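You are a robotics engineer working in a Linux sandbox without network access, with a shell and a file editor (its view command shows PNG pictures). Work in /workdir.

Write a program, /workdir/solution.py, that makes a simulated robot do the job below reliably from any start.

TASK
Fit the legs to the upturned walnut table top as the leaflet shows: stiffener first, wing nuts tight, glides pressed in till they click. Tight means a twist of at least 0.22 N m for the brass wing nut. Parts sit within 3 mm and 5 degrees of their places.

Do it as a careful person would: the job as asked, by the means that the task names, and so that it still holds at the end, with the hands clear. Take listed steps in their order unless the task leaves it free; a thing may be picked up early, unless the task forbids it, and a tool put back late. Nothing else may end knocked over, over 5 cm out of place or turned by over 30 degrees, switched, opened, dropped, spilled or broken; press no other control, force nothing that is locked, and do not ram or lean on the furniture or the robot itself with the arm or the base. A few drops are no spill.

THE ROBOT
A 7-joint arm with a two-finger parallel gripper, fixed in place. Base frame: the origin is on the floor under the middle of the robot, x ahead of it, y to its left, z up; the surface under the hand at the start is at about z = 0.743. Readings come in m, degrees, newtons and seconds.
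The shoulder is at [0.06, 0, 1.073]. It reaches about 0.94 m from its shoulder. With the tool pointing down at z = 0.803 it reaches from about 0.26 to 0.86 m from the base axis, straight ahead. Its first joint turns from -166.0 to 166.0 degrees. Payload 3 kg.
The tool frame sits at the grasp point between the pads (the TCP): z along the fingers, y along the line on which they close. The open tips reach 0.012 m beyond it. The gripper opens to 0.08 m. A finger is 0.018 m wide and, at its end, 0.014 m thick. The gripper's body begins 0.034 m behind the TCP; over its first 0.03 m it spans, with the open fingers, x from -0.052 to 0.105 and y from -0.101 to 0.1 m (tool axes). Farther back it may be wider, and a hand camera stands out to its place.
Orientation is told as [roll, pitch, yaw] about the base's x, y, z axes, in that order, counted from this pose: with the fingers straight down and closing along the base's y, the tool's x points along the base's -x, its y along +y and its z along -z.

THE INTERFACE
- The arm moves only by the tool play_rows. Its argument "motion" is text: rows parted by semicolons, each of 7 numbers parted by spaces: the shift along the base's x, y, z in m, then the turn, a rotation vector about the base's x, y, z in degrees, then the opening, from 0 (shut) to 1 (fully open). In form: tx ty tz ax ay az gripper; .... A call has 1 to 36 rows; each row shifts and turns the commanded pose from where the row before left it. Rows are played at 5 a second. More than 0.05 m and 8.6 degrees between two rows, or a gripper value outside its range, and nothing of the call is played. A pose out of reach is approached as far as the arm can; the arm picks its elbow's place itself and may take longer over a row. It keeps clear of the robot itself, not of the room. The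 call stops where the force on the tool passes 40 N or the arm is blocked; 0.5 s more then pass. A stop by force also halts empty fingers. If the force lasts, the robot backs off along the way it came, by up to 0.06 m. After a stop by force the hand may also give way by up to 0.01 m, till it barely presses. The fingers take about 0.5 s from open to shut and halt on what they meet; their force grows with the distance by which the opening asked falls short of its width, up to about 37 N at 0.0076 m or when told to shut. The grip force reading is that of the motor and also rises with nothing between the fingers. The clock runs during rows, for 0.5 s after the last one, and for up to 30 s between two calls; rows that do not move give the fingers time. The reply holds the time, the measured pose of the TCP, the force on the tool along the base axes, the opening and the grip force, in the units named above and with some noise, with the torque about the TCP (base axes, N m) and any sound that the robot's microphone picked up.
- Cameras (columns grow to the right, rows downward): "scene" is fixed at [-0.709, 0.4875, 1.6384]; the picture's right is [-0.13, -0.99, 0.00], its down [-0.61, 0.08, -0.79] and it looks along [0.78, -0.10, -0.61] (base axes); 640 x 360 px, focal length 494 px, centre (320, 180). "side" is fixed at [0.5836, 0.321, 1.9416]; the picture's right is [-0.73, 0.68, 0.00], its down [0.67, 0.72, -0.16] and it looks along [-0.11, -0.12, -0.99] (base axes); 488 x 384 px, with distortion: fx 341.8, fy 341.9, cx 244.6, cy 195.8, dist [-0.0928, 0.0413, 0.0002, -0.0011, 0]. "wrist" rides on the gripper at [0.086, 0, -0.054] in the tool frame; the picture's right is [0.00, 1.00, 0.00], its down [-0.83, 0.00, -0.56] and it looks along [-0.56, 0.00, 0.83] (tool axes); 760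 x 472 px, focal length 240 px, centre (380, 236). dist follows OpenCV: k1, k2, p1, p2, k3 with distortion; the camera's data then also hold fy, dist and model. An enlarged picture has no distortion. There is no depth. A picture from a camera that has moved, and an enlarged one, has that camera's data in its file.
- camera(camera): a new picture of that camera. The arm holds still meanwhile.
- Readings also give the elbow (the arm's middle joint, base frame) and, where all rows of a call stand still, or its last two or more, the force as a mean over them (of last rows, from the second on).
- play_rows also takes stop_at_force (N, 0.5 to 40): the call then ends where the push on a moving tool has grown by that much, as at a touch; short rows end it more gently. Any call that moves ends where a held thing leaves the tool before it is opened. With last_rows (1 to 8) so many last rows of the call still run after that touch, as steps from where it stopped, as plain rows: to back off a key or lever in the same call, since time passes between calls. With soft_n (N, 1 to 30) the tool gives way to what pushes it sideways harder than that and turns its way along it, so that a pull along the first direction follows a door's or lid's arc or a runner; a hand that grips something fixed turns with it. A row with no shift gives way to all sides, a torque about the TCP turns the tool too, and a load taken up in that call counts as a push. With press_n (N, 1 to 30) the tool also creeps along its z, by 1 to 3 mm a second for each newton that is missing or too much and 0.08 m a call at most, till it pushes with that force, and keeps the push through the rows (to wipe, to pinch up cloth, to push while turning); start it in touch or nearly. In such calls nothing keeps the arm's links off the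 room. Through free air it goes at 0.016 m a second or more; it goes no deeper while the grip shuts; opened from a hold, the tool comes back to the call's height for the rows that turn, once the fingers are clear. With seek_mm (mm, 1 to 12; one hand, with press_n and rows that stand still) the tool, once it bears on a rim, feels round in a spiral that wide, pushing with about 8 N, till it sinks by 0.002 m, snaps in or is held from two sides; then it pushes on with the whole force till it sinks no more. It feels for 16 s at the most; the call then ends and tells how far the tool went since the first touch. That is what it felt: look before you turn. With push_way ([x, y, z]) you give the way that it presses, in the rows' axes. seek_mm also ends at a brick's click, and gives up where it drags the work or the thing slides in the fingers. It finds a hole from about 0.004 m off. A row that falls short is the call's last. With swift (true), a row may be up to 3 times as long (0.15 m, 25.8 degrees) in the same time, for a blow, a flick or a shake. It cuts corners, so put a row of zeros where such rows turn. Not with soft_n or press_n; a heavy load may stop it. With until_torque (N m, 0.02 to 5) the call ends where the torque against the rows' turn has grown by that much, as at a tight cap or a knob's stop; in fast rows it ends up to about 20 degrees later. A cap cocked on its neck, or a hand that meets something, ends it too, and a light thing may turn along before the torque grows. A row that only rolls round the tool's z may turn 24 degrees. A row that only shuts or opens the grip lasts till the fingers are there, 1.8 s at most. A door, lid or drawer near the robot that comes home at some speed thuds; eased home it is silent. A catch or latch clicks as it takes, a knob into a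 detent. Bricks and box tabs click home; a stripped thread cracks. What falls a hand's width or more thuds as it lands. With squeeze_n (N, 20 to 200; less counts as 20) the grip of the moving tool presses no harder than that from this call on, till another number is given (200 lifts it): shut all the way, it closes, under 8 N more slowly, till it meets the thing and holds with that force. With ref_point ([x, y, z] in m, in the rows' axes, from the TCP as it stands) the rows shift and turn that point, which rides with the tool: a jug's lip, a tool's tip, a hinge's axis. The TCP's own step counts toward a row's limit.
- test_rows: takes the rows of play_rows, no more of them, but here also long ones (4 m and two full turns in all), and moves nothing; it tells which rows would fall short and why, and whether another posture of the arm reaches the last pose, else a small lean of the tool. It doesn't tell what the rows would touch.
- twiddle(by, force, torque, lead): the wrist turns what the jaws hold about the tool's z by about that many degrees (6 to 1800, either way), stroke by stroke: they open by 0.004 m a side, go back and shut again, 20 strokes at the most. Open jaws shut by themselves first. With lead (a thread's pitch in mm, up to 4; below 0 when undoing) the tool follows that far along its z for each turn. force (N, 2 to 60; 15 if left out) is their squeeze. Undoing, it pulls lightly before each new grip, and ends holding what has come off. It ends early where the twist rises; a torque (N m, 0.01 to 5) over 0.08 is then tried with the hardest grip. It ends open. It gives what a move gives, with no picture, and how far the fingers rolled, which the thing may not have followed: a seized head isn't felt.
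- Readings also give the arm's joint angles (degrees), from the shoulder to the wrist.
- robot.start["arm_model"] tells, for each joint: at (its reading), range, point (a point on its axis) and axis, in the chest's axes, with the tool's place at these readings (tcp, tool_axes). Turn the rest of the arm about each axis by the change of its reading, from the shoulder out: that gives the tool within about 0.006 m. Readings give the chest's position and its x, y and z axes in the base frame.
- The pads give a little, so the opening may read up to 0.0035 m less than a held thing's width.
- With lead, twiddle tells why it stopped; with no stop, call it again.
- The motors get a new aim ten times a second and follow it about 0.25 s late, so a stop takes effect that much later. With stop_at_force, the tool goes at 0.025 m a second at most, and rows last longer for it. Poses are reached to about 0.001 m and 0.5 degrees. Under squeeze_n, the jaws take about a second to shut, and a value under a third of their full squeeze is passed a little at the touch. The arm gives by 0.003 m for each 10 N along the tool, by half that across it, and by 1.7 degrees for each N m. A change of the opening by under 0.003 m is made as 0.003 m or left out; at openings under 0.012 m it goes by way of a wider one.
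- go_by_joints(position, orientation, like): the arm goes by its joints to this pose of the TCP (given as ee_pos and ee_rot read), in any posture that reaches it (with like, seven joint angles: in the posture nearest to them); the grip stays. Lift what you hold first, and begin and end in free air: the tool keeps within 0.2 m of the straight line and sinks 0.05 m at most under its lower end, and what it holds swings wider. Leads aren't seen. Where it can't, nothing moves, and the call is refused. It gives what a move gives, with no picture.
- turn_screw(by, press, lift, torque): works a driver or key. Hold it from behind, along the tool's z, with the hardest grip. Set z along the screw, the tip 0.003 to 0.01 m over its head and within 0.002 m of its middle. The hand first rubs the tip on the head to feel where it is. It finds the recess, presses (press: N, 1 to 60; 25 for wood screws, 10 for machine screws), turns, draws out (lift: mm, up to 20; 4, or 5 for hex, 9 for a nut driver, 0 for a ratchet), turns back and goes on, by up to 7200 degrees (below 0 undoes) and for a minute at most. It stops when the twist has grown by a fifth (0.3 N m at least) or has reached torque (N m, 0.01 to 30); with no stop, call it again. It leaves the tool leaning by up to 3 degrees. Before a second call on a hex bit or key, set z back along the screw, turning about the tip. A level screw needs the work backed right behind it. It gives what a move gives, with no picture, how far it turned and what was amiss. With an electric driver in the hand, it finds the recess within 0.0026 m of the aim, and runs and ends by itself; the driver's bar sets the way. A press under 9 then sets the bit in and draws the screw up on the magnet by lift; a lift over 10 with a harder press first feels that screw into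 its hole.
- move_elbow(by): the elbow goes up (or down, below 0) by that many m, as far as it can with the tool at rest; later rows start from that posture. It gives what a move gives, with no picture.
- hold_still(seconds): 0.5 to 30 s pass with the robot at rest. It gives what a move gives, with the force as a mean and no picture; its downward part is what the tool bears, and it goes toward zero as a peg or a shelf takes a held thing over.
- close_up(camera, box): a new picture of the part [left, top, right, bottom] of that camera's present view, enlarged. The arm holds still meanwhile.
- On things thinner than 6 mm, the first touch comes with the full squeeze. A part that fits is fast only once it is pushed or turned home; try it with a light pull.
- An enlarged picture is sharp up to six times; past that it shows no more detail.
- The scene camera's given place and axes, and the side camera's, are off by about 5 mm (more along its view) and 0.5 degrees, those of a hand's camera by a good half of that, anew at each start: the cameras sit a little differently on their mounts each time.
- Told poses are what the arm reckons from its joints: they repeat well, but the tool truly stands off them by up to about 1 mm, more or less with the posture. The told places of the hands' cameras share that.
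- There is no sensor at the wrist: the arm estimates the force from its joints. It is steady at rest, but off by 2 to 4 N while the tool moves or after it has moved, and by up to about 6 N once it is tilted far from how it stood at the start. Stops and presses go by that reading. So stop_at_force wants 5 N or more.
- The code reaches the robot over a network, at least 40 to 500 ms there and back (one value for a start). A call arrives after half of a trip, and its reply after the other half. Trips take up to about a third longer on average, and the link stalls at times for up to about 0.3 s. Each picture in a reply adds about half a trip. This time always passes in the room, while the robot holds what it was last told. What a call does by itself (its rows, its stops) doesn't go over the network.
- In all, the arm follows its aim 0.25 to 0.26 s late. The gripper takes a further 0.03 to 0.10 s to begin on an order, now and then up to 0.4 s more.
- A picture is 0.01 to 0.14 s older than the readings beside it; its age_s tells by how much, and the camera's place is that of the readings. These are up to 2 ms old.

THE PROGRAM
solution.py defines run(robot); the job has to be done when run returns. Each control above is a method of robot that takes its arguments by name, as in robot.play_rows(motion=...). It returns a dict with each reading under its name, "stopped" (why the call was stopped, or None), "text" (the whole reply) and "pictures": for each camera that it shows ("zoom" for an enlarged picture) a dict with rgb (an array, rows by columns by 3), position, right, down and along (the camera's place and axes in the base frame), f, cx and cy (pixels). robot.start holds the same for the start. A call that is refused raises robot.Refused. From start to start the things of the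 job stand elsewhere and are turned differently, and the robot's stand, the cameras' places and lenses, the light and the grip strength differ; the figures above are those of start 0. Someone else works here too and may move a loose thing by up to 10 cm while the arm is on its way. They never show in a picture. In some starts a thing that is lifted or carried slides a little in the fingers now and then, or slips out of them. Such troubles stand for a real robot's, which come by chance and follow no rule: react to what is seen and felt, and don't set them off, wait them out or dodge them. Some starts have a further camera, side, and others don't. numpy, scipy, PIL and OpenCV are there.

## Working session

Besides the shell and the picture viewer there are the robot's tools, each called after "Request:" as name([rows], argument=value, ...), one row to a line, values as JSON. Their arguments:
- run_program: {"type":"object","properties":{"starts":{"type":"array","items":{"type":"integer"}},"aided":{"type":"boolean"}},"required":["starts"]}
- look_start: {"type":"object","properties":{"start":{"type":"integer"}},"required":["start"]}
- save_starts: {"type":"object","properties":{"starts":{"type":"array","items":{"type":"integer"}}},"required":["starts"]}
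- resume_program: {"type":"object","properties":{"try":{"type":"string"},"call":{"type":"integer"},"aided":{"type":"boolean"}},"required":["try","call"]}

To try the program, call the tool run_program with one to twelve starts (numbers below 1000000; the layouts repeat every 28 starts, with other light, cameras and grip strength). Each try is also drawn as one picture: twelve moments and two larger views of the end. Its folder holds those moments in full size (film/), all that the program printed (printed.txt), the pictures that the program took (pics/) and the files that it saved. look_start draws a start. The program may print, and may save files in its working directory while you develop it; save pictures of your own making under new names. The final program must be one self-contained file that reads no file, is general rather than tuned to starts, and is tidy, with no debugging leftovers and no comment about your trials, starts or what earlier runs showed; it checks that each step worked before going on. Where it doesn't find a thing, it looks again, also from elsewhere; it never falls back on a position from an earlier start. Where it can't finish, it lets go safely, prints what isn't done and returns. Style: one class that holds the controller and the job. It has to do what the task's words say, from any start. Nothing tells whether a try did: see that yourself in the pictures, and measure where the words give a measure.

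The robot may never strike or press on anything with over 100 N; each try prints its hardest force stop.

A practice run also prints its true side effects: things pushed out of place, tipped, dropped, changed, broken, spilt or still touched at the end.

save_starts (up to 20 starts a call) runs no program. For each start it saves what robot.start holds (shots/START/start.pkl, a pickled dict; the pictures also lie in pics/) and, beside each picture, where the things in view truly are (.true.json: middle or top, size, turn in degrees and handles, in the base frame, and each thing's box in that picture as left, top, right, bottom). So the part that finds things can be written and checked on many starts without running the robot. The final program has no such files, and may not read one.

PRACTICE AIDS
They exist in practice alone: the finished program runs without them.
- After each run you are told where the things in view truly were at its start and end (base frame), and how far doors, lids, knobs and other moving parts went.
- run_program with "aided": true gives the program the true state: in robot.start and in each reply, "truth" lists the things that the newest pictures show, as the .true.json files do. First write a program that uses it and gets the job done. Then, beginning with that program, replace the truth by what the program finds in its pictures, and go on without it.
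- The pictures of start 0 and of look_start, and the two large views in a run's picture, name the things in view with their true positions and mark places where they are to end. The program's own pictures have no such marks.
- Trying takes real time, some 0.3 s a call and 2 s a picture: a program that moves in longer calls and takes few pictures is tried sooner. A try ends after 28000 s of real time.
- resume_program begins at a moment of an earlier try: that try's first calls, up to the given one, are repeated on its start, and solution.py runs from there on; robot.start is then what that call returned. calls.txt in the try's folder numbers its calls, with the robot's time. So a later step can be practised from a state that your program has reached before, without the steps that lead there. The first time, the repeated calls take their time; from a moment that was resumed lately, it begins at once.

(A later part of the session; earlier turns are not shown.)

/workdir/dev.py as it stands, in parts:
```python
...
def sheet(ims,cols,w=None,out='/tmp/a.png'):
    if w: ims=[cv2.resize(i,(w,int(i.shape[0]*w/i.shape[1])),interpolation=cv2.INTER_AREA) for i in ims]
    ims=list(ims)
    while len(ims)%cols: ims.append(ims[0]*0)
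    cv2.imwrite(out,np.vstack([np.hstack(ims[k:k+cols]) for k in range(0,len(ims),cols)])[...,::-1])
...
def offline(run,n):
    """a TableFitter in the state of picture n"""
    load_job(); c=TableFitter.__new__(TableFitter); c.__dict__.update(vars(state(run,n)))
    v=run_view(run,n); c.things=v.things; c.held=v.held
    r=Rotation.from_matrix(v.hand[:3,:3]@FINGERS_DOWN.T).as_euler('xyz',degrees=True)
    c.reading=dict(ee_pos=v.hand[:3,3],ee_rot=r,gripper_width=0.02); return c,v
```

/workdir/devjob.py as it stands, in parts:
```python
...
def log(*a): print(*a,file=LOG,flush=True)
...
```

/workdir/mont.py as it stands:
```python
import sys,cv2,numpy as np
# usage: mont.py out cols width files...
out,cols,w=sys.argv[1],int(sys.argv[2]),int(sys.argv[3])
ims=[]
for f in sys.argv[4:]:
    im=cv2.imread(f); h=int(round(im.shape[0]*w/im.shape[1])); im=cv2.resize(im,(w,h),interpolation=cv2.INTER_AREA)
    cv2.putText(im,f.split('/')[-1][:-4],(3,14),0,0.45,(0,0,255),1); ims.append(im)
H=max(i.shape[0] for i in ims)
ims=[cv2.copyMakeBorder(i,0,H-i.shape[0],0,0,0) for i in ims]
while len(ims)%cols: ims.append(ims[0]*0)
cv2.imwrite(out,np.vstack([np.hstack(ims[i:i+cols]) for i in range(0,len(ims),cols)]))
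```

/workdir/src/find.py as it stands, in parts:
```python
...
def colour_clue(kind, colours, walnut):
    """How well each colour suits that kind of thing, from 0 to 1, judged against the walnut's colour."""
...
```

Request:
run_program(starts=[0,2,5,7,9,12])

```text
start 0: the program ran to its end; ended at 435 s after 267 calls; force stops 0; side effects: none; picture: runs/055_start0/film.png
truly, at the start (base frame, m): steel stiffener middle [0.922, 0.018, 0.747], turned -153.0 degrees; steel leg frame middle [0.222, 0.44, 0.8], turned -45.0 degrees; steel leg frame middle [0.651, 0.084, 0.8], turned -48.0 degrees; wide washer middle [0.1, 0.477, 0.767], turned -46.0 degrees; wide washer middle [0.143, 0.519, 0.767], turned -46.0 degrees; wide washer middle [0.186, 0.561, 0.767], turned -46.0 degrees; wide washer middle [0.228, 0.603, 0.767], turned -46.0 degrees; brass wing nut middle [0.688, 0.02, 0.75], turned 21.0 degrees; white glide middle [0.339, 0.652, 0.75], turned -149.0 degrees; brass wing nut middle [0.799, 0.119, 0.75], turned -50.0 degrees; white glide middle [0.056, 0.399, 0.75], turned 61.0 degrees; brass wing nut middle [0.661, -0.154, 0.75], turned 149.0 degrees; white glide middle [-0.012, 0.537, 0.75], turned 122.0 degrees; brass wing nut middle [0.75, 0.04, 0.75], turned -175.0 degrees; white glide middle [0.194, 0.702, 0.753], turned -1.0 degrees; walnut table top middle [0.438, 0.269, 0.766], turned -45.0 degrees
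truly, at the end (base frame, m): steel stiffener middle [0.438, 0.269, 0.764], turned -45.0 degrees; steel leg frame middle [0.335, 0.371, 0.831], turned -45.0 degrees; steel leg frame middle [0.541, 0.166, 0.831], turned -45.0 degrees; wide washer middle [0.1, 0.477, 0.767], turned -46.0 degrees; wide washer middle [0.143, 0.519, 0.767], turned -46.0 degrees; wide washer middle [0.186, 0.561, 0.767], turned -46.0 degrees; wide washer middle [0.228, 0.603, 0.767], turned -46.0 degrees; brass wing nut middle [0.688, 0.02, 0.75], turned 21.0 degrees; white glide middle [0.339, 0.652, 0.75], turned -149.0 degrees; brass wing nut middle [0.799, 0.119, 0.75], turned -50.0 degrees; white glide middle [0.056, 0.399, 0.75], turned 61.0 degrees; brass wing nut middle [0.661, -0.154, 0.75], turned 149.0 degrees; white glide middle [-0.012, 0.537, 0.75], turned 122.0 degrees; brass wing nut middle [0.75, 0.04, 0.75], turned -175.0 degrees; white glide middle [0.194, 0.702, 0.753], turned -1.0 degrees; leaflet middle [0.716, 0.384, 0.873], turned -44.0 degrees
Setback: the held part can't be made out
Setback: injected
Setback: injected
^^^^^^^^^^^^
SystemError: frames are on

calls 267 setbacks 3 585s

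start 2: the program ran to its end; ended at 695 s after 346 calls; force stops 0; side effects: none; picture: runs/055_start2/film.png
truly, at the start (base frame, m): steel stiffener middle [0.576, -0.378, 0.747], turned 8.0 degrees; steel leg frame middle [0.491, 0.252, 0.8], turned -96.0 degrees; steel leg frame middle [0.452, -0.293, 0.8], turned -89.0 degrees; wide washer middle [0.41, 0.332, 0.767], turned -90.0 degrees; wide washer middle [0.47, 0.332, 0.767], turned -90.0 degrees; wide washer middle [0.53, 0.332, 0.767], turned -90.0 degrees; wide washer middle [0.59, 0.332, 0.767], turned -90.0 degrees; brass wing nut middle [0.466, -0.502, 0.75], turned -39.0 degrees; white glide middle [0.71, 0.395, 0.75], turned 121.0 degrees; brass wing nut middle [0.589, -0.48, 0.75], turned -17.0 degrees; white glide middle [0.321, 0.309, 0.75], turned 0.0 degrees; brass wing nut middle [0.615, -0.302, 0.75], turned 90.0 degrees; white glide middle [0.346, 0.368, 0.75], turned -92.0 degrees; brass wing nut middle [0.691, -0.27, 0.75], turned 123.0 degrees; white glide middle [0.59, 0.471, 0.75], turned 146.0 degrees; walnut table top middle [0.5, -0.02, 0.766], turned -90.0 degrees
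truly, at the end (base frame, m): steel stiffener middle [0.5, -0.02, 0.764], turned 90.0 degrees; steel leg frame middle [0.499, 0.126, 0.831], turned -90.0 degrees; steel leg frame middle [0.499, -0.164, 0.831], turned -90.0 degrees; wide washer middle [0.41, 0.332, 0.767], turned -90.0 degrees; wide washer middle [0.47, 0.332, 0.767], turned -90.0 degrees; wide washer middle [0.53, 0.332, 0.767], turned -90.0 degrees; wide washer middle [0.59, 0.332, 0.767], turned -90.0 degrees; brass wing nut middle [0.466, -0.502, 0.75], turned -39.0 degrees; white glide middle [0.71, 0.395, 0.75], turned 121.0 degrees; brass wing nut middle [0.589, -0.48, 0.75], turned -17.0 degrees; white glide middle [0.321, 0.309, 0.75], turned 0.0 degrees; brass wing nut middle [0.617, -0.308, 0.75], turned 87.0 degrees; white glide middle [0.346, 0.368, 0.75], turned -92.0 degrees; brass wing nut middle [0.691, -0.27, 0.75], turned 123.0 degrees; white glide middle [0.59, 0.471, 0.75], turned 146.0 degrees; walnut table top middle [0.5, -0.02, 0.766], turned -90.0 degrees
Setback: injected
Setback: injected
Setback: a part is no longer where it was
Setback: a part is no longer where it was
^^^^^^^^^^^^
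SystemError: frames are on

calls 346 setbacks 4 1034s

start 5: the program ran to its end; ended at 770 s after 376 calls; force stops 0; side effects: none; picture: runs/055_start5/film.png
truly, at the start (base frame, m): steel stiffener middle [0.585, -0.062, 0.747], turned -48.0 degrees; steel leg frame middle [0.332, 0.562, 0.8], turned -48.0 degrees; steel leg frame middle [0.684, 0.103, 0.8], turned -44.0 degrees; wide washer middle [0.16, 0.511, 0.767], turned -44.0 degrees; wide washer middle [0.201, 0.555, 0.767], turned -44.0 degrees; wide washer middle [0.243, 0.598, 0.767], turned -44.0 degrees; wide washer middle [0.284, 0.642, 0.767], turned -44.0 degrees; brass wing nut middle [0.725, 0.036, 0.75], turned -129.0 degrees; white glide middle [0.184, 0.414, 0.75], turned 150.0 degrees; brass wing nut middle [0.885, 0.105, 0.75], turned 118.0 degrees; white glide middle [0.111, 0.658, 0.75], turned 148.0 degrees; brass wing nut middle [0.749, -0.121, 0.75], turned 72.0 degrees; white glide middle [0.065, 0.495, 0.75], turned -138.0 degrees; brass wing nut middle [0.814, 0.064, 0.75], turned -176.0 degrees; white glide middle [0.283, 0.753, 0.75], turned 38.0 degrees; walnut table top middle [0.474, 0.304, 0.766], turned -45.0 degrees
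truly, at the end (base frame, m): steel stiffener middle [0.473, 0.304, 0.764], turned 135.0 degrees; steel leg frame middle [0.292, 0.544, 0.767], turned -45.0 degrees; steel leg frame middle [0.371, 0.406, 0.831], turned -45.0 degrees; wide washer middle [0.159, 0.513, 0.767], turned -43.0 degrees; wide washer middle [0.201, 0.555, 0.767], turned -44.0 degrees; wide washer middle [0.243, 0.598, 0.767], turned -44.0 degrees; wide washer middle [0.284, 0.642, 0.767], turned -44.0 degrees; brass wing nut middle [0.725, 0.036, 0.75], turned -129.0 degrees; white glide middle [0.184, 0.414, 0.75], turned 150.0 degrees; brass wing nut middle [0.885, 0.105, 0.75], turned 118.0 degrees; white glide middle [0.111, 0.658, 0.75], turned 148.0 degrees; brass wing nut middle [0.749, -0.121, 0.75], turned 72.0 degrees; white glide middle [0.065, 0.495, 0.75], turned -138.0 degrees; brass wing nut middle [0.814, 0.064, 0.75], turned -176.0 degrees; white glide middle [0.283, 0.753, 0.75], turned 38.0 degrees; walnut table top middle [0.474, 0.304, 0.766], turned -45.0 degrees
Setback: injected
Setback: a part is no longer where it was
Setback: a part is no longer where it was
Setback: a part is no longer where it was
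Setback: a part is no longer where it was
Setback: a part is no longer where it was
Setback: a part is no longer where it was
Not done: frame, washer, washer, washer, washer, nut, nut, nut, nut, glide, glide, glide, glide
calls 376 setbacks 6 1174s

start 7: the program ran to its end; ended at 543 s after 275 calls; force stops 0; side effects: none; picture: runs/055_start7/film.png
truly, at the start (base frame, m): steel stiffener middle [0.723, 0.308, 0.747], turned -43.0 degrees; steel leg frame middle [0.185, 0.61, 0.8], turned -43.0 degrees; steel leg frame middle [0.572, 0.188, 0.8], turned -46.0 degrees; wide washer middle [0.071, 0.602, 0.767], turned -45.0 degrees; wide washer middle [0.114, 0.644, 0.767], turned -45.0 degrees; wide washer middle [0.157, 0.686, 0.767], turned -45.0 degrees; wide washer middle [0.199, 0.728, 0.767], turned -45.0 degrees; brass wing nut middle [0.641, 0.037, 0.75], turned -99.0 degrees; white glide middle [-0.017, 0.756, 0.75], turned -102.0 degrees; brass wing nut middle [0.367, 0.156, 0.75], turned 102.0 degrees; white glide middle [0.002, 0.563, 0.75], turned 12.0 degrees; brass wing nut middle [0.614, -0.048, 0.75], turned -164.0 degrees; white glide middle [0.053, 0.494, 0.75], turned -51.0 degrees; brass wing nut middle [0.657, 0.168, 0.75], turned -138.0 degrees; white glide middle [0.225, 0.838, 0.75], turned -16.0 degrees; fittings holder middle [0.116, 0.685, 0.753], turned -45.0 degrees
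truly, at the end (base frame, m): steel stiffener middle [0.368, 0.41, 0.764], turned -45.0 degrees; steel leg frame middle [0.467, 0.316, 0.789], turned 135.0 degrees; steel leg frame middle [0.264, 0.512, 0.831], turned -45.0 degrees; wide washer middle [0.071, 0.602, 0.767], turned -45.0 degrees; wide washer middle [0.114, 0.644, 0.767], turned -45.0 degrees; wide washer middle [0.157, 0.686, 0.767], turned -45.0 degrees; wide washer middle [0.177, 0.76, 0.759], turned 61.0 degrees; brass wing nut middle [0.641, 0.037, 0.75], turned -99.0 degrees; white glide middle [-0.017, 0.756, 0.75], turned -102.0 degrees; brass wing nut middle [0.367, 0.156, 0.75], turned 102.0 degrees; white glide middle [-0.064, 0.592, 0.749], turned 24.0 degrees; brass wing nut middle [0.614, -0.048, 0.75], turned -164.0 degrees; white glide middle [0.053, 0.494, 0.75], turned -51.0 degrees; brass wing nut middle [0.657, 0.168, 0.75], turned -138.0 degrees; white glide middle [0.225, 0.838, 0.75], turned -16.0 degrees; walnut table top middle [0.368, 0.41, 0.766], turned -45.0 degrees
Setback: injected
Setback: injected
Setback: a part is no longer where it was
Setback: the hand can't get at the frame
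Setback: the hand can't get at the frame
Setback: the hand can't get at the frame
Setback: the hand can't get at the frame
Setback: the hand can't get at the frame
Setback: the hand can't get at the frame
Not done: frame, washer, washer, washer, washer, nut, nut, nut, nut, glide, glide, glide, glide
calls 275 setbacks 8 774s

start 9: the program ran to its end; ended at 1053 s after 531 calls; force stops 0; side effects: none; picture: runs/055_start9/film.png
truly, at the start (base frame, m): steel stiffener middle [0.569, -0.309, 0.747], turned -2.0 degrees; steel leg frame middle [0.6, 0.292, 0.8], turned -92.0 degrees; steel leg frame middle [0.66, -0.24, 0.8], turned -94.0 degrees; wide washer middle [0.539, 0.402, 0.767], turned -89.0 degrees; wide washer middle [0.599, 0.403, 0.767], turned -89.0 degrees; wide washer middle [0.659, 0.404, 0.767], turned -89.0 degrees; wide washer middle [0.719, 0.405, 0.767], turned -89.0 degrees; brass wing nut middle [0.753, -0.386, 0.75], turned -131.0 degrees; white glide middle [0.432, 0.403, 0.75], turned 158.0 degrees; brass wing nut middle [0.547, -0.381, 0.75], turned 170.0 degrees; white glide middle [0.428, 0.301, 0.75], turned -91.0 degrees; brass wing nut middle [0.664, -0.363, 0.75], turned 105.0 degrees; white glide middle [0.448, 0.53, 0.75], turned -18.0 degrees; brass wing nut middle [0.423, -0.423, 0.75], turned -172.0 degrees; white glide middle [0.855, 0.355, 0.75], turned -73.0 degrees; walnut table top middle [0.6, 0.03, 0.766], turned -90.0 degrees
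truly, at the end (base frame, m): steel stiffener middle [0.6, 0.03, 0.764], turned 90.0 degrees; steel leg frame middle [0.599, 0.175, 0.831], turned -90.0 degrees; steel leg frame middle [0.599, -0.114, 0.831], turned -90.0 degrees; wide washer middle [0.539, 0.402, 0.767], turned -89.0 degrees; wide washer middle [0.599, 0.403, 0.767], turned -89.0 degrees; wide washer middle [0.659, 0.404, 0.767], turned -89.0 degrees; wide washer middle [0.719, 0.405, 0.767], turned -89.0 degrees; brass wing nut middle [0.753, -0.386, 0.75], turned -131.0 degrees; white glide middle [0.432, 0.403, 0.75], turned 158.0 degrees; brass wing nut middle [0.547, -0.381, 0.75], turned 170.0 degrees; white glide middle [0.428, 0.301, 0.75], turned -91.0 degrees; brass wing nut middle [0.664, -0.363, 0.75], turned 105.0 degrees; white glide middle [0.448, 0.53, 0.75], turned -18.0 degrees; brass wing nut middle [0.423, -0.423, 0.75], turned -172.0 degrees; white glide middle [0.855, 0.355, 0.75], turned -73.0 degrees; walnut table top middle [0.6, 0.03, 0.766], turned -90.0 degrees
Setback: a part is no longer where it was
Setback: injected
Setback: injected
Setback: the part hasn't stayed where it was set down
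^^^^^^^^^^^^
SystemError: frames are on

calls 531 setbacks 4 1371s

start 12: the program ran to its end; ended at 736 s after 336 calls; force stops 0; side effects: none; picture: runs/055_start12/film.png
truly, at the start (base frame, m): steel stiffener middle [0.707, -0.323, 0.747], turned 171.0 degrees; steel leg frame middle [0.461, 0.34, 0.8], turned -90.0 degrees; steel leg frame middle [0.5, -0.188, 0.8], turned -88.0 degrees; wide washer middle [0.404, 0.42, 0.767], turned -91.0 degrees; wide washer middle [0.464, 0.419, 0.767], turned -91.0 degrees; wide washer middle [0.524, 0.419, 0.767], turned -91.0 degrees; wide washer middle [0.584, 0.418, 0.767], turned -91.0 degrees; brass wing nut middle [0.521, -0.256, 0.75], turned 54.0 degrees; white glide middle [0.684, 0.572, 0.75], turned -79.0 degrees; brass wing nut middle [0.553, -0.396, 0.75], turned -144.0 degrees; white glide middle [0.678, 0.355, 0.75], turned 16.0 degrees; brass wing nut middle [0.345, -0.282, 0.75], turned 107.0 degrees; white glide middle [0.369, 0.561, 0.75], turned 145.0 degrees; brass wing nut middle [0.708, -0.116, 0.75], turned 162.0 degrees; white glide middle [0.527, 0.558, 0.75], turned -105.0 degrees; walnut table top middle [0.5, 0.08, 0.766], turned -90.0 degrees
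truly, at the end (base frame, m): steel stiffener middle [0.5, 0.079, 0.764], turned -90.0 degrees; steel leg frame middle [0.499, 0.225, 0.831], turned -90.0 degrees; steel leg frame middle [0.499, -0.065, 0.831], turned -90.0 degrees; wide washer middle [0.404, 0.42, 0.767], turned -91.0 degrees; wide washer middle [0.464, 0.419, 0.767], turned -91.0 degrees; wide washer middle [0.524, 0.419, 0.767], turned -91.0 degrees; wide washer middle [0.584, 0.418, 0.767], turned -91.0 degrees; brass wing nut middle [0.521, -0.256, 0.75], turned 54.0 degrees; white glide middle [0.684, 0.572, 0.75], turned -79.0 degrees; brass wing nut middle [0.553, -0.396, 0.75], turned -144.0 degrees; white glide middle [0.678, 0.355, 0.75], turned 16.0 degrees; brass wing nut middle [0.345, -0.282, 0.75], turned 107.0 degrees; white glide middle [0.369, 0.561, 0.75], turned 145.0 degrees; brass wing nut middle [0.539, 0.08, 0.781], turned 60.0 degrees; white glide middle [0.527, 0.558, 0.75], turned -105.0 degrees; walnut table top middle [0.5, 0.08, 0.766], turned -90.0 degrees
Setback: the fingers haven't got hold of the part
Setback: injected
Setback: injected
Setback: a part is no longer where it was
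Setback: a part is no longer where it was
^^^^^^^^^^^^
SystemError: frames are on

calls 336 setbacks 5 969s
```

```bash
cd /workdir && cat sb.sh lg.sh && for s in 5 7; do echo == $s; grep -n -A60 INJECT runs/055_start$s/log.txt | tail -n 75 | cut -c1-190 | head -75; done
```

```text
#!/bin/bash
# sb.sh run [before] [after] : setbacks with context
grep -v "^$\|test every" /workdir/runs/$1/log.txt | grep -v "injected" | sed 's/ | 2nd.*//; s/shown/sh/; s/  */ /g; s/stopped in row \([0-9]*\): the \([a-z]*\).*asked.*/row \1 \2/; s/check_cargo/cc/; s/refind/rf/' | grep -B${2:-2} -A${3:-0} "SETBACK\|INJECT\|PUSH\|STAGE\|fallen\|Error" | cut -c1-${W:-135}
#!/bin/bash
# lg.sh run [from] [to] : condensed log
awk -v a=${2:-0} -v b=${3:-99999} '($1+0>=a && $1+0<=b)' /workdir/runs/$1/log.txt | grep -v "^  \|^Trace\|^$\| scan \|>> take\|   host \|test every" | sed 's/ | 2nd.*//; s/shown/sh/; s/  */ /g; s/stopped in row \([0-9]*\): the \([a-z]*\).*asked.*pos[a-z ]*/row \1 \2/; s/check_cargo/cc/; s/refind/rf/' | cut -c1-${W:-130}
== 5
42:102 INJECT frame [-217.7   27.2   31.5] yaw 179 tilt 0.3
43-102 forget frame [-217.7   27.2   31.5] yaw 179 tilt 0.3
44-103 SETBACK in line_up injected
45-103 >> recover t=250
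46-107    scan frame NO [-279.2 -102.3  -30.8] yaw 98 tilt 0.1 sup 0.31 shown 0.85 ovl 0.27 | 2nd frame 0.26 0.28 tilt 0
47-108    scan frame NO [-164.9  141.4  -31. ] yaw 81 tilt 0.0 sup 0.35 shown 0.55 ovl 0.13 | 2nd frame 0.32 0.77 tilt 81
48-109    scan frame OK [-391.8  178.   103.5] yaw -16 tilt 112.3 sup 0.88 shown 0.48 ovl 0.88 | 2nd frame 0.36 0.73 tilt 25
49-112    check_top top OK [-0.4 -1.1  0. ] yaw 0 tilt 0.0 sup 0.89 shown 1.00 ovl 0.84
50-112 >> survey t=277
51-112 MOVE frame [290.2   6.1 -31.1] yaw 1 tilt 0.1 seat lean 10 cost 2.9 w 0.022 [0.   0.12 0.1 ]
52-112 >> take frame frame t=286
53-118    refind frame OK [290.2   6.  -30.8] yaw 1 tilt 0.1 sup 0.92 shown 0.85 ovl 0.76 | 2nd frame 0.45 0.65 tilt 0
54-126   shut pos [769.2 190.4 832.9] F [-0.86  0.58  0.02] Tz 0.08 w 0.0216  
55-127 >> insert frame t=320
56-132    check_cargo frame OK slip [  0.86 -13.57  10.52   6.73  -0.15   0.04] sup 0.92 shown 0.73 ovl 0.76 | 2nd frame 0.56 0.76 tilt 6
57-137    check_cargo frame OK slip [-0.26 -9.16  6.39  4.29 -0.09  0.02] sup 1.02 shown 0.82 ovl 0.73
58-137   host top [ 0.52  0.23  0.05 -0.   -0.   -0.  ] sup 0.88
59-140   lower off [-0.49 -0.41  1.17 -0.1  -0.05 -0.03] F [ 0.   0.4 -2.4]
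60-143    check_cargo frame OK slip [-0.02  0.05  0.03  0.02  0.01  0.05] sup 1.02 shown 0.74 ovl 0.76
61-143   misfit 0.8 up 1.6
62-147    refind frame OK [-144.3    0.     1.8] yaw -0 tilt 0.1 sup 0.91 shown 0.93 ovl 0.68 | 2nd frame 0.63 0.64 tilt 0
63-147   misfit 1.2 up 2.0
64-147 MOVE frame [-391.8  178.   103.5] yaw -16 tilt 112.3 STAGE lean 19 cost 56.0 w 0.022 [0.   0.12 0.07]
65-147 >> take frame t=370
66-151    refind frame NO [-249.5  391.6  -31.1] yaw -13 tilt 0.0 sup 0.06 shown 0.46 ovl 0.00 | 2nd frame 0.06 0.00 tilt 0
67-151 forget frame [-391.8  178.   103.5] yaw -16 tilt 112.3
68-151 SETBACK in take a part is no longer where it was
69-151 >> recover t=382
70-157    check_top top OK [-0.3 -1.2  0. ] yaw -0 tilt 0.0 sup 0.90 shown 0.97 ovl 0.77
71-160    refind frame NO [164.4 -15.  -31. ] yaw -2 tilt 0.0 sup 0.43 shown 0.64 ovl 0.00 | 2nd frame 0.40 0.00 tilt 0
72-160 forget frame [145.   0.   0.] yaw 0 tilt 0.0
73-160 >> survey t=407
74-164    scan frame NO [-120.8  -33.2   53.6] yaw -147 tilt 107.1 sup 0.35 shown 0.78 ovl 0.56
75-165    scan frame NO [-133.     3.6   34.6] yaw -160 tilt 108.2 sup 0.40 shown 0.56 ovl 0.63
76-166    scan frame NO [-116.6   -0.3   59.4] yaw -148 tilt 107.1 sup 0.37 shown 0.37 ovl 0.75 | 2nd frame 0.31 0.64 tilt 107
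77-170    scan frame NO [-94.  -42.   33.8] yaw -50 tilt 51.9 sup 0.50 shown 0.39 ovl 0.72
78-171    scan frame NO [-104.2  -17.1   26.7] yaw -32 tilt 19.2 sup 0.57 shown 0.37 ovl 0.69 | 2nd frame 0.31 0.81 tilt 66
79-172    scan frame OK [-113.9  -11.    20.7] yaw -32 tilt 19.2 sup 0.59 shown 0.36 ovl 0.70 | 2nd frame 0.66 0.68 tilt 0
80-175 unwind [ 54.9  24.1 -62.7 106.3  23.9  64.1 -61.7] [ 36.8   2.2  -0.6 115.4   0.   62.8   0. ]
81-175 MOVE frame [-113.9  -11.    20.7] yaw -32 tilt 19.2 seat lean 9 cost 2.8 w 0.022 [0.   0.12 0.1 ]
82-175 >> take frame frame t=458
83-179    refind frame NO [-222.3  123.7   32.2] yaw -143 tilt 104.0 sup 0.38 shown 0.65 ovl 0.52 | 2nd frame 0.25 0.24 tilt 19
84-179 forget frame [-113.9  -11.    20.7] yaw -32 tilt 19.2
85-180    scan no fits
86-181    scan frame NO [-138.2   -0.6   13.2] yaw -7 tilt 12.6 sup 0.45 shown 0.50 ovl 0.72
87-182    scan frame NO [-206.5  114.3   57.6] yaw -162 tilt 96.7 sup 0.39 shown 0.74 ovl 0.69 | 2nd frame 0.31 0.16 tilt 0
88-182 SETBACK in take a part is no longer where it was
89-182 >> recover t=489
90-186    scan frame NO [-135.6   -1.9   16.5] yaw -8 tilt 16.8 sup 0.51 shown 0.52 ovl 0.71
91-187    scan frame NO [-139.9   -1.     9.4] yaw -2 tilt 12.3 sup 0.46 shown 0.49 ovl 0.70 | 2nd frame 0.43 0.71 tilt 13
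92-188    scan frame NO [-140.7   -6.5    4.4] yaw -8 tilt 16.8 sup 0.49 shown 0.52 ovl 0.69 | 2nd frame 0.37 0.65 tilt 97
93-191    check_top top OK [-0.6 -1.1  0. ] yaw -0 tilt 0.0 sup 0.85 shown 0.97 ovl 0.77
94-194    refind frame NO [164.3 -19.1 -31. ] yaw -2 tilt 0.0 sup 0.44 shown 0.64 ovl 0.00 | 2nd frame 0.43 0.00 tilt 0
95-194 forget frame [145.   0.   0.] yaw 0 tilt 0.0
96-194 >> survey t=535
97-198    scan frame NO [-117.4  -26.8   59.9] yaw -153 tilt 109.0 sup 0.38 shown 0.69 ovl 0.59 | 2nd frame 0.37 0.55 tilt 106
98-199    scan frame NO [-142.1   -1.7    2.4] yaw 0 tilt 13.6 sup 0.57 shown 0.42 ovl 0.71 | 2nd frame 0.41 0.53 tilt 107
99-200    scan frame NO [-119.3  -25.9   56.4] yaw -152 tilt 108.5 sup 0.37 shown 0.69 ovl 0.59 | 2nd frame 0.35 0.58 tilt 107
100-204    scan frame NO [-81.2   6.4  41.9] yaw 31 tilt 18.8 sup 0.42 shown 0.33 ovl 0.79 | 2nd frame 0.40 0.73 tilt 50
101-205    scan frame NO [-120.5   -9.4   11.9] yaw 4 tilt 14.6 sup 0.55 shown 0.23 ovl 0.74 | 2nd frame 0.47 0.73 tilt 53
102-206    scan frame NO [-145.4 -147.6    0.2] yaw 2 tilt 0.0 sup 0.56 shown 0.10 ovl 0.73 | 2nd frame 0.55 0.70 tilt 0
== 7
73-154   misfit 1.7 up 1.0
74-158    refind frame OK [-145.9   -1.1    0.1] yaw -0 tilt 0.1 sup 0.92 shown 0.93 ovl 0.75 | 2nd frame 0.67 0.69 tilt 0
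75-158   misfit 2.2 up 0.3
76-158 MOVE frame [-254.7    7.7   -5.8] yaw -2 tilt 82.1 STAGE lean 27 cost 13.7 w 0.022 [ 0.   -0.12  0.09]
77-158 >> take frame t=439
78-164    refind frame OK [-254.9    7.9   -5.7] yaw -2 tilt 82.0 sup 0.96 shown 0.78 ovl 0.67 | 2nd frame 0.43 0.15 tilt 0
79-173   shut pos [ 42.6 566.7 783.6] F [-2.15  1.86  0.82] Tz -0.03 w 0.0216  
80-174 >> set_down t=480
81-179    check_cargo frame NO slip [ 4.98 -1.88 -0.9   2.6  -1.    0.8 ] sup 0.40 shown 0.59 ovl 0.15 | 2nd frame 0.40 0.13 tilt 2
82-180 STOP pos [286.3 317.4 865.1] F [-0.7 -2.8 -3.8] Tz -0.28 w 0.0218 stopped in row 24: the force on the tool changed by as much as was asked; the commanded po 
83-180   lower off [ 1.06 -0.45  1.64  0.23  0.11 -0.22] F [-0.7 -2.8 -3.8]
84-184    refind frame OK [-38.1  -1.4   0.1] yaw -3 tilt 0.0 sup 0.60 shown 0.72 ovl 0.67 | 2nd frame 0.59 0.39 tilt 0
85-187 unwind [  70.    -4.6  -35.4  154.1   67.2   60.3 -157.1] [ 55.6   2.1  -2.5 115.7   0.   62.2  -0.2]
86-187 MOVE frame [-38.1  -1.4   0.1] yaw -3 tilt 0.0 seat lean 10 cost 2.8 w 0.022 [0.   0.12 0.1 ]
87-187 >> take frame frame t=534
88-193    refind frame OK [-48.3  -2.2   0.4] yaw 3 tilt 0.1 sup 0.91 shown 0.89 ovl 0.78 | 2nd frame 0.46 0.65 tilt 0
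89-196    refind frame OK [-48.4  -2.3   0.4] yaw 3 tilt 0.1 sup 0.96 shown 0.90 ovl 0.70 | 2nd frame 0.47 0.65 tilt 0
90-203   shut pos [414.  535.3 864.3] F [-1.22  0.61  1.  ] Tz 0.02 w 0.0216  
91-204 >> insert frame t=568
92:207 INJECT frame [52.2  0.6 74.1] yaw -0 tilt 33.7
93-207 forget frame [52.2  0.6 74.1] yaw -0 tilt 33.7
94-208 SETBACK in line_up injected
95-208 >> recover t=578
96-212    scan frame OK [189.2 240.4  -0.5] yaw -7 tilt 71.6 sup 0.82 shown 0.25 ovl 0.65 | 2nd frame 0.68 0.65 tilt 74
97-215    check_top top OK [ 0.2 -0.2  0. ] yaw -0 tilt 0.0 sup 0.91 shown 0.94 ovl 0.70
98-215 >> survey t=596
99-215 MOVE frame [189.2 240.4  -0.5] yaw -7 tilt 71.6 STAGE lean 11 cost 11.9 w 0.022 [ 0.   -0.12  0.09]
100-215 >> take frame t=599
101-221    refind frame NO [191.2 235.3  45.7] yaw -102 tilt 92.8 sup 0.56 shown 0.41 ovl 0.73 | 2nd frame 0.49 0.00 tilt 0
102-221 forget frame [189.2 240.4  -0.5] yaw -7 tilt 71.6
103-221 SETBACK in take a part is no longer where it was
104-221 >> recover t=619
105-225    scan frame NO [79.6  3.1 34.6] yaw -169 tilt 102.9 sup 0.49 shown 0.63 ovl 0.66 | 2nd frame 0.47 0.64 tilt 98
106-226    scan frame NO [86.8  4.7 38.2] yaw -152 tilt 101.9 sup 0.44 shown 0.59 ovl 0.63 | 2nd frame 0.39 0.64 tilt 101
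107-227    scan frame NO [  6.4 251.4 -31.1] yaw 1 tilt 0.0 sup 0.25 shown 0.14 ovl 0.04 | 2nd frame 0.25 0.06 tilt 0
108-230    check_top top OK [ 0.2 -0.4  0. ] yaw -0 tilt 0.0 sup 0.89 shown 0.97 ovl 0.70
109-233    refind frame NO [80.7  0.9 26.9] yaw 162 tilt 103.3 sup 0.55 shown 0.92 ovl 0.68 | 2nd frame 0.50 0.62 tilt 34
110-233 forget frame [145.   0.   0.] yaw -0 tilt 0.0
111-233 >> survey t=664
112-237    scan frame NO [93.5  7.8  0.7] yaw 15 tilt 73.4 sup 0.43 shown 0.93 ovl 0.60 | 2nd frame 0.39 0.21 tilt 0
113-238    scan frame NO [71.7  2.   0.5] yaw 5 tilt 74.0 sup 0.52 shown 0.98 ovl 0.52 | 2nd frame 0.40 0.56 tilt 66
114-239    scan frame OK [-157.6    5.4  -31.1] yaw -4 tilt 0.1 sup 0.98 shown 0.31 ovl 0.82 | 2nd frame 0.16 0.82 tilt 0
115-239 forget frame [-157.6    5.4  -31.1] yaw -4 tilt 0.1
116-239 SETBACK the hand can't get at the frame
117-239 >> recover t=690
118-243    scan frame OK [-157.1    5.4  -31.1] yaw -4 tilt 0.0 sup 1.00 shown 0.31 ovl 0.82 | 2nd frame 0.60 0.83 tilt 0
119-246    check_top top OK [ 0.2 -0.   0. ] yaw -0 tilt 0.0 sup 0.88 shown 0.97 ovl 0.70
120-246 >> survey t=704
121-246 forget frame [-157.1    5.4  -31.1] yaw -4 tilt 0.0
122-246 SETBACK the hand can't get at the frame
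123-246 >> recover t=706
124-250    scan frame OK [-157.1    5.4  -31.1] yaw -4 tilt 0.0 sup 1.00 shown 0.31 ovl 0.83
125-253    check_top top OK [ 0.  -0.3  0. ] yaw -0 tilt 0.0 sup 0.89 shown 0.97 ovl 0.70
126-253 >> survey t=718
127-253 forget frame [-157.1    5.4  -31.1] yaw -4 tilt 0.0
128-253 SETBACK the hand can't get at the frame
129-253 >> recover t=720
130-257    scan frame OK [-157.5    7.2  -31.1] yaw -3 tilt 0.0 sup 1.00 shown 0.31 ovl 0.82 | 2nd frame 0.63 0.81 tilt 0
131-260    check_top top OK [ 0.2 -0.4  0. ] yaw -0 tilt 0.0 sup 0.87 shown 0.97 ovl 0.70
132-260 >> survey t=733
133-260 forget frame [-157.5    7.2  -31.1] yaw -3 tilt 0.0
134-260 SETBACK the hand can't get at the frame
135-260 >> recover t=735
136-264    scan frame OK [-157.5    6.8  -31.1] yaw -4 tilt 0.0 sup 1.00 shown 0.30 ovl 0.81
137-267    check_top top OK [ 0.1 -0.4  0. ] yaw -0 tilt 0.0 sup 0.89 shown 0.97 ovl 0.70
138-267 >> survey t=752
139-267 forget frame [-157.5    6.8  -31.1] yaw -4 tilt 0.0
140-267 SETBACK the hand can't get at the frame
141-267 >> recover t=755
142-271    scan frame OK [-157.6    7.   -31.1] yaw -4 tilt 0.0 sup 1.00 shown 0.30 ovl 0.82
143-274    check_top top OK [ 0.  -0.1  0. ] yaw -0 tilt 0.0 sup 0.90 shown 0.97 ovl 0.70
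144-274 >> survey t=770
145-274 forget frame [-157.6    7.   -31.1] yaw -4 tilt 0.0
146-274 SETBACK the hand can't get at the frame
147-END
```

```bash
cd /workdir && ls runs/055_start5/dbg | sed -n '18,50p' | tr '\n' ' '; python mont.py /tmp/m.jpg 3 620 runs/055_start5/dbg/0109_* runs/055_start5/dbg/0151_* runs/055_start5/dbg/0157_* runs/055_start5/dbg/0164_* runs/055_start5/dbg/0172_* $(ls runs/055_start5/film/* | tail -1)
```

```text
0049_scan_glide_no.jpg 0050_scan_glide_no.jpg 0055_scan_washer_ok.jpg 0062_refind_stiffener_ok.jpg 0075_check_cargo_stiffener_ok.jpg 0075_host0.jpg 0075_host1.jpg 0079_check_cargo_stiffener_ok.jpg 0085_refind_stiffener_ok.jpg 0091_refind_frame_ok.jpg 0107_scan_frame_no.jpg 0108_scan_frame_no.jpg 0109_scan_frame_ok.jpg 0112_check_top_top_ok.jpg 0118_refind_frame_ok.jpg 0132_check_cargo_frame_ok.jpg 0137_check_cargo_frame_ok.jpg 0137_host0.jpg 0137_host1.jpg 0137_host2.jpg 0143_check_cargo_frame_ok.jpg 0147_refind_frame_ok.jpg 0151_refind_frame_no.jpg 0157_check_top_top_ok.jpg 0160_refind_frame_no.jpg 0164_scan_frame_no.jpg 0165_scan_frame_no.jpg 0166_scan_frame_no.jpg 0170_scan_frame_no.jpg 0171_scan_frame_no.jpg 0172_scan_frame_ok.jpg 0179_refind_frame_no.jpg 0180_scan_none.jpg 
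```

View /tmp/m.jpg

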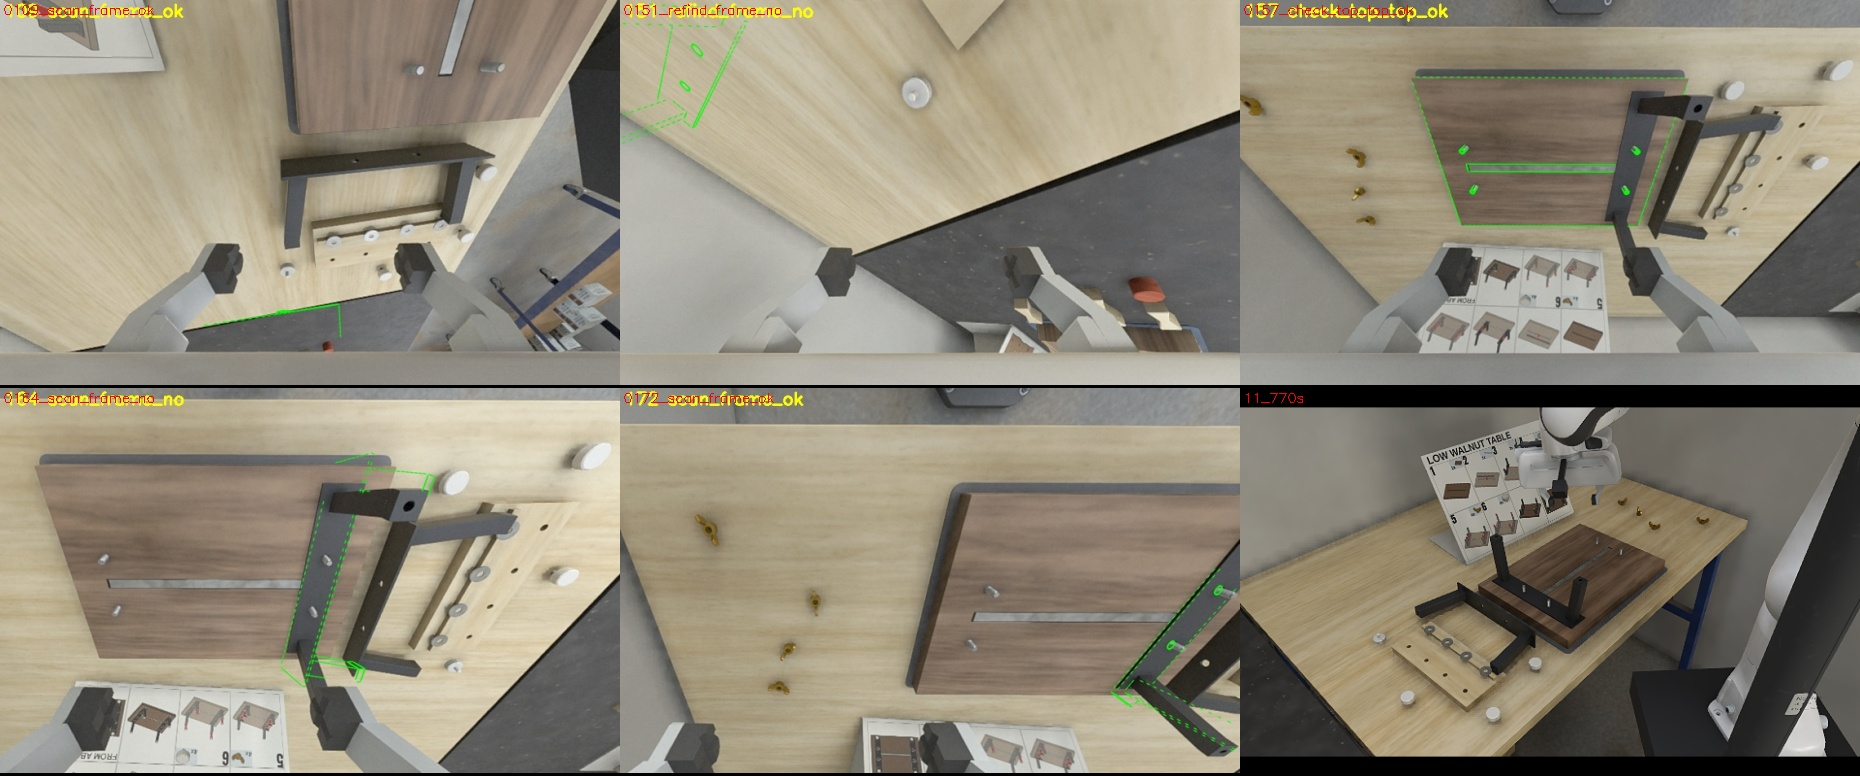

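```bash
cd /workdir && cat dev.py /tmp/t4.py /tmp/ed.py; python mont.py /tmp/m.jpg 3 620 runs/055_start5/dbg/0107_* runs/055_start5/dbg/0108_* runs/055_start7/dbg/0212_* runs/055_start7/dbg/0221_* runs/055_start7/dbg/0238_* runs/055_start7/dbg/0239_*
```

```text
import pickle,time,os,glob,json
for _f in ('head','geo','parts','vis','plan','find'):
    if os.path.exists(f'/workdir/src/{_f}.py'): exec(open(f'/workdir/src/{_f}.py').read())
np.set_printoptions(precision=3,suppress=True,linewidth=160)
def mkview(p):
    return Record(image=cv2.GaussianBlur(p['rgb'].astype(np.float32),(0,0),0.8),rgb=p['rgb'],f=p['f'],centre=np.array([p['cx'],p['cy']])-0.5,
      middle=np.array(p['rgb'].shape[1::-1])/2-0.5,free=np.ones(p['rgb'].shape[:2],np.float32),camera=pose(p['position'],Rotation.from_matrix(np.array([p['right'],p['down'],p['along']]).T).as_matrix()),told=pose(p['position'],Rotation.from_matrix(np.array([p['right'],p['down'],p['along']]).T).as_matrix()),blinds=[])
def overlay(view,model,place,im=None,col=(0,255,0)):
    if im is None: im=np.ascontiguousarray((255*(view.rgb/255.)**0.7).astype(np.uint8))
    s,n=drawn(model,place,view); v=in_sight(model,place,view)
    for p,q in zip(s[v],n[v]):
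        t=q[::-1]*(1,-1)*2
        cv2.line(im,tuple(((p-t)*16).astype(int)),tuple(((p+t)*16).astype(int)),col,1,cv2.LINE_AA,4)
    return im
def sheet(ims,cols,w=None,out='/tmp/a.png'):
    if w: ims=[cv2.resize(i,(w,int(i.shape[0]*w/i.shape[1])),interpolation=cv2.INTER_AREA) for i in ims]
    ims=list(ims)
    while len(ims)%cols: ims.append(ims[0]*0)
    cv2.imwrite(out,np.vstack([np.hstack(ims[k:k+cols]) for k in range(0,len(ims),cols)])[...,::-1])
def load_data(s):
    d=pickle.load(open(sorted(glob.glob(f'/workdir/runs/*_start{s}/data.pkl'))[-1],'rb'))
    for v in d['views']+[d['first']]: v.image=cv2.GaussianBlur(v.rgb.astype(np.float32),(0,0),0.8)
    return d
def run_pics(run):
    """call number -> png path"""
    calls=[l.split() for l in open(f'/workdir/runs/{run}/calls.txt')]
    ns=[int(c[0]) for c in calls if c[-1] in('camera','close_up')]
    files=sorted((f for f in glob.glob(f'/workdir/runs/{run}/pics/*.png') if not os.path.basename(f).startswith('000')),key=lambda f:int(os.path.basename(f).split('_')[0]))
    return dict(zip(ns[-len(files):],files))
def told_view(path):
    p=json.load(open(path[:-4]+'.json')); p['rgb']=cv2.imread(path)[...,::-1].copy(); return view_of(p)
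def state(run,n):
    f=[f for f in sorted(glob.glob(f'/workdir/runs/{run}/st/*.pkl')) if int(f[-8:-4])<=n][-1]; return Record(**pickle.load(open(f,'rb')))
def run_view(run,n):
    with open(f'/workdir/runs/{run}/views.pkl','rb') as f:
        while True:
            d=pickle.load(f)
            if d['n']==n: break
    v=told_view(run_pics(run)[n]); v.hand=d['hand']; v.camera=d['camera']; v.blinds=placed(inverse(inverse(d['hand'])@d['camera']),hand_solids(d['width'])); v.things=d['things']; v.held=d['held']; return v
def load_job():
    exec(open('/workdir/src/job.py').read(),globals())
def offline(run,n):
    """a TableFitter in the state of picture n"""
    load_job(); c=TableFitter.__new__(TableFitter); c.__dict__.update(vars(state(run,n)))
    v=run_view(run,n); c.things=v.things; c.held=v.held
    r=Rotation.from_matrix(v.hand[:3,:3]@FINGERS_DOWN.T).as_euler('xyz',degrees=True)
    c.reading=dict(ee_pos=v.hand[:3,3],ee_rot=r,gripper_width=0.02); return c,v
exec(open('/workdir/dev.py').read())
for run,n,pics in (('053_start6',295,(289,)),('053_start10',107,(100,)),('053_start10',78,(85,))):
    load_job(); c=TableFitter.__new__(TableFitter); c.__dict__.update(vars(state(run,n))); c.reading=dict(ee_pos=c.aim[:3,3],ee_rot=[0,0,0],gripper_width=0.08)
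    t=max(c.all_of('frame'),key=lambda t:tilt_of(t.place)); t0=time.time()
    g=c.grip_for(t,None)
    if not g: print(run,'none',len(grips_on(t,c.chart(),c.chart(t)))); continue
    held=inverse(g.hand)@g.part; d=best_drop(c.chart(t),held,0.022,c.free_drops(t)(held)); p=inverse(c.top)@d.place
    print(run,'tilt %.0f'%tilt_of(t.place),'lean %.0f'%angle_between(g.hand[:3,2],-Z),g.pinch.point,'cost %.1f'%g.cost,'->',p[:3,3],'tilt %.0f lean %.0f'%(tilt_of(p),angle_between((d.place@inverse(held))[:3,2],-Z)),'%.1fs'%(time.time()-t0))
    for k in pics:
        c2,v=offline(run,k); c2.things=[x for x in c2.things if x.kind!='frame' or tilt_of(x.place)<20]; c2.last_seen={'frame':middle_of(t)}; c2.look=lambda p=None:v; t0=time.time()
        f=c2.identify(['frame'],pose(middle_of(t),turn(Z,heading(t.place[:3,1])-90))); print('  id',f and (tilt_of(f.place),f.support),time.time()-t0)
J='/workdir/src/job.py'; P='/workdir/src/plan.py'; F='/workdir/src/find.py'; D='/workdir/devjob.py'; R='/workdir/src/parts.py'; V='/workdir/src/vis.py'; G='/workdir/src/geo.py'
def sub(path, old, new):
    s=open(path).read()
    assert s.count(old)==1, (s.count(old), path, old[:70])
    open(path,'w').write(s.replace(old,new))
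def between(path, a, b, new):
    s=open(path).read(); i=s.index(a); j=s.index(b,i); open(path,'w').write(s[:i]+new+s[j:])
```

View /tmp/m.jpg

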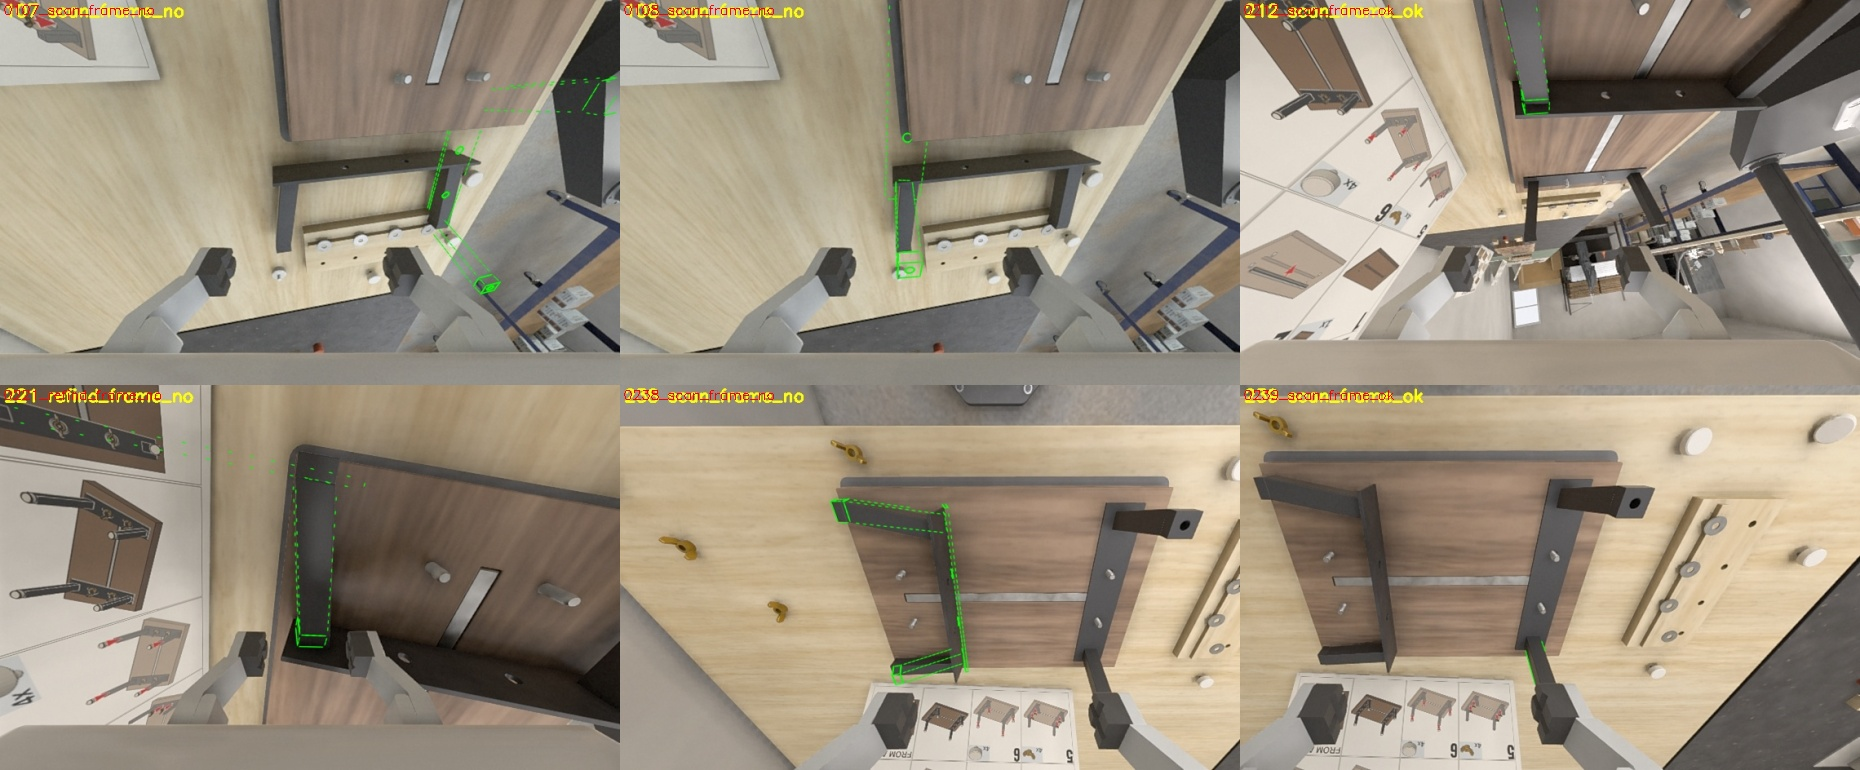

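```bash
cd /workdir && cat > /tmp/t5.py <<'E'
exec(open('/workdir/dev.py').read())
ims=[]
for run,n in (('055_start5',108),('055_start5',164),('055_start7',212),('055_start7',238),('055_start7',233),('055_start5',172)):
    c,v=offline(run,n)
    cl=colour_clue('frame',v.image,c.walnut)
    logs=np.log(v.image+12)-np.log(c.walnut+12)
    ims+= [v.rgb, np.uint8(np.dstack([cl]*3)*255), np.uint8(np.dstack([np.clip((0.1-logs[...,1])/0.8,0,1)]*3)*255)]
    print(c.walnut)
sheet(ims,6,320,'/tmp/a.png')
E
python /tmp/t5.py
```

```text
[90.48  74.383 60.227]
[90.48  74.383 60.227]
[97.927 74.992 58.238]
[97.927 74.992 58.238]
[97.927 74.992 58.238]
[90.48  74.383 60.227]
```

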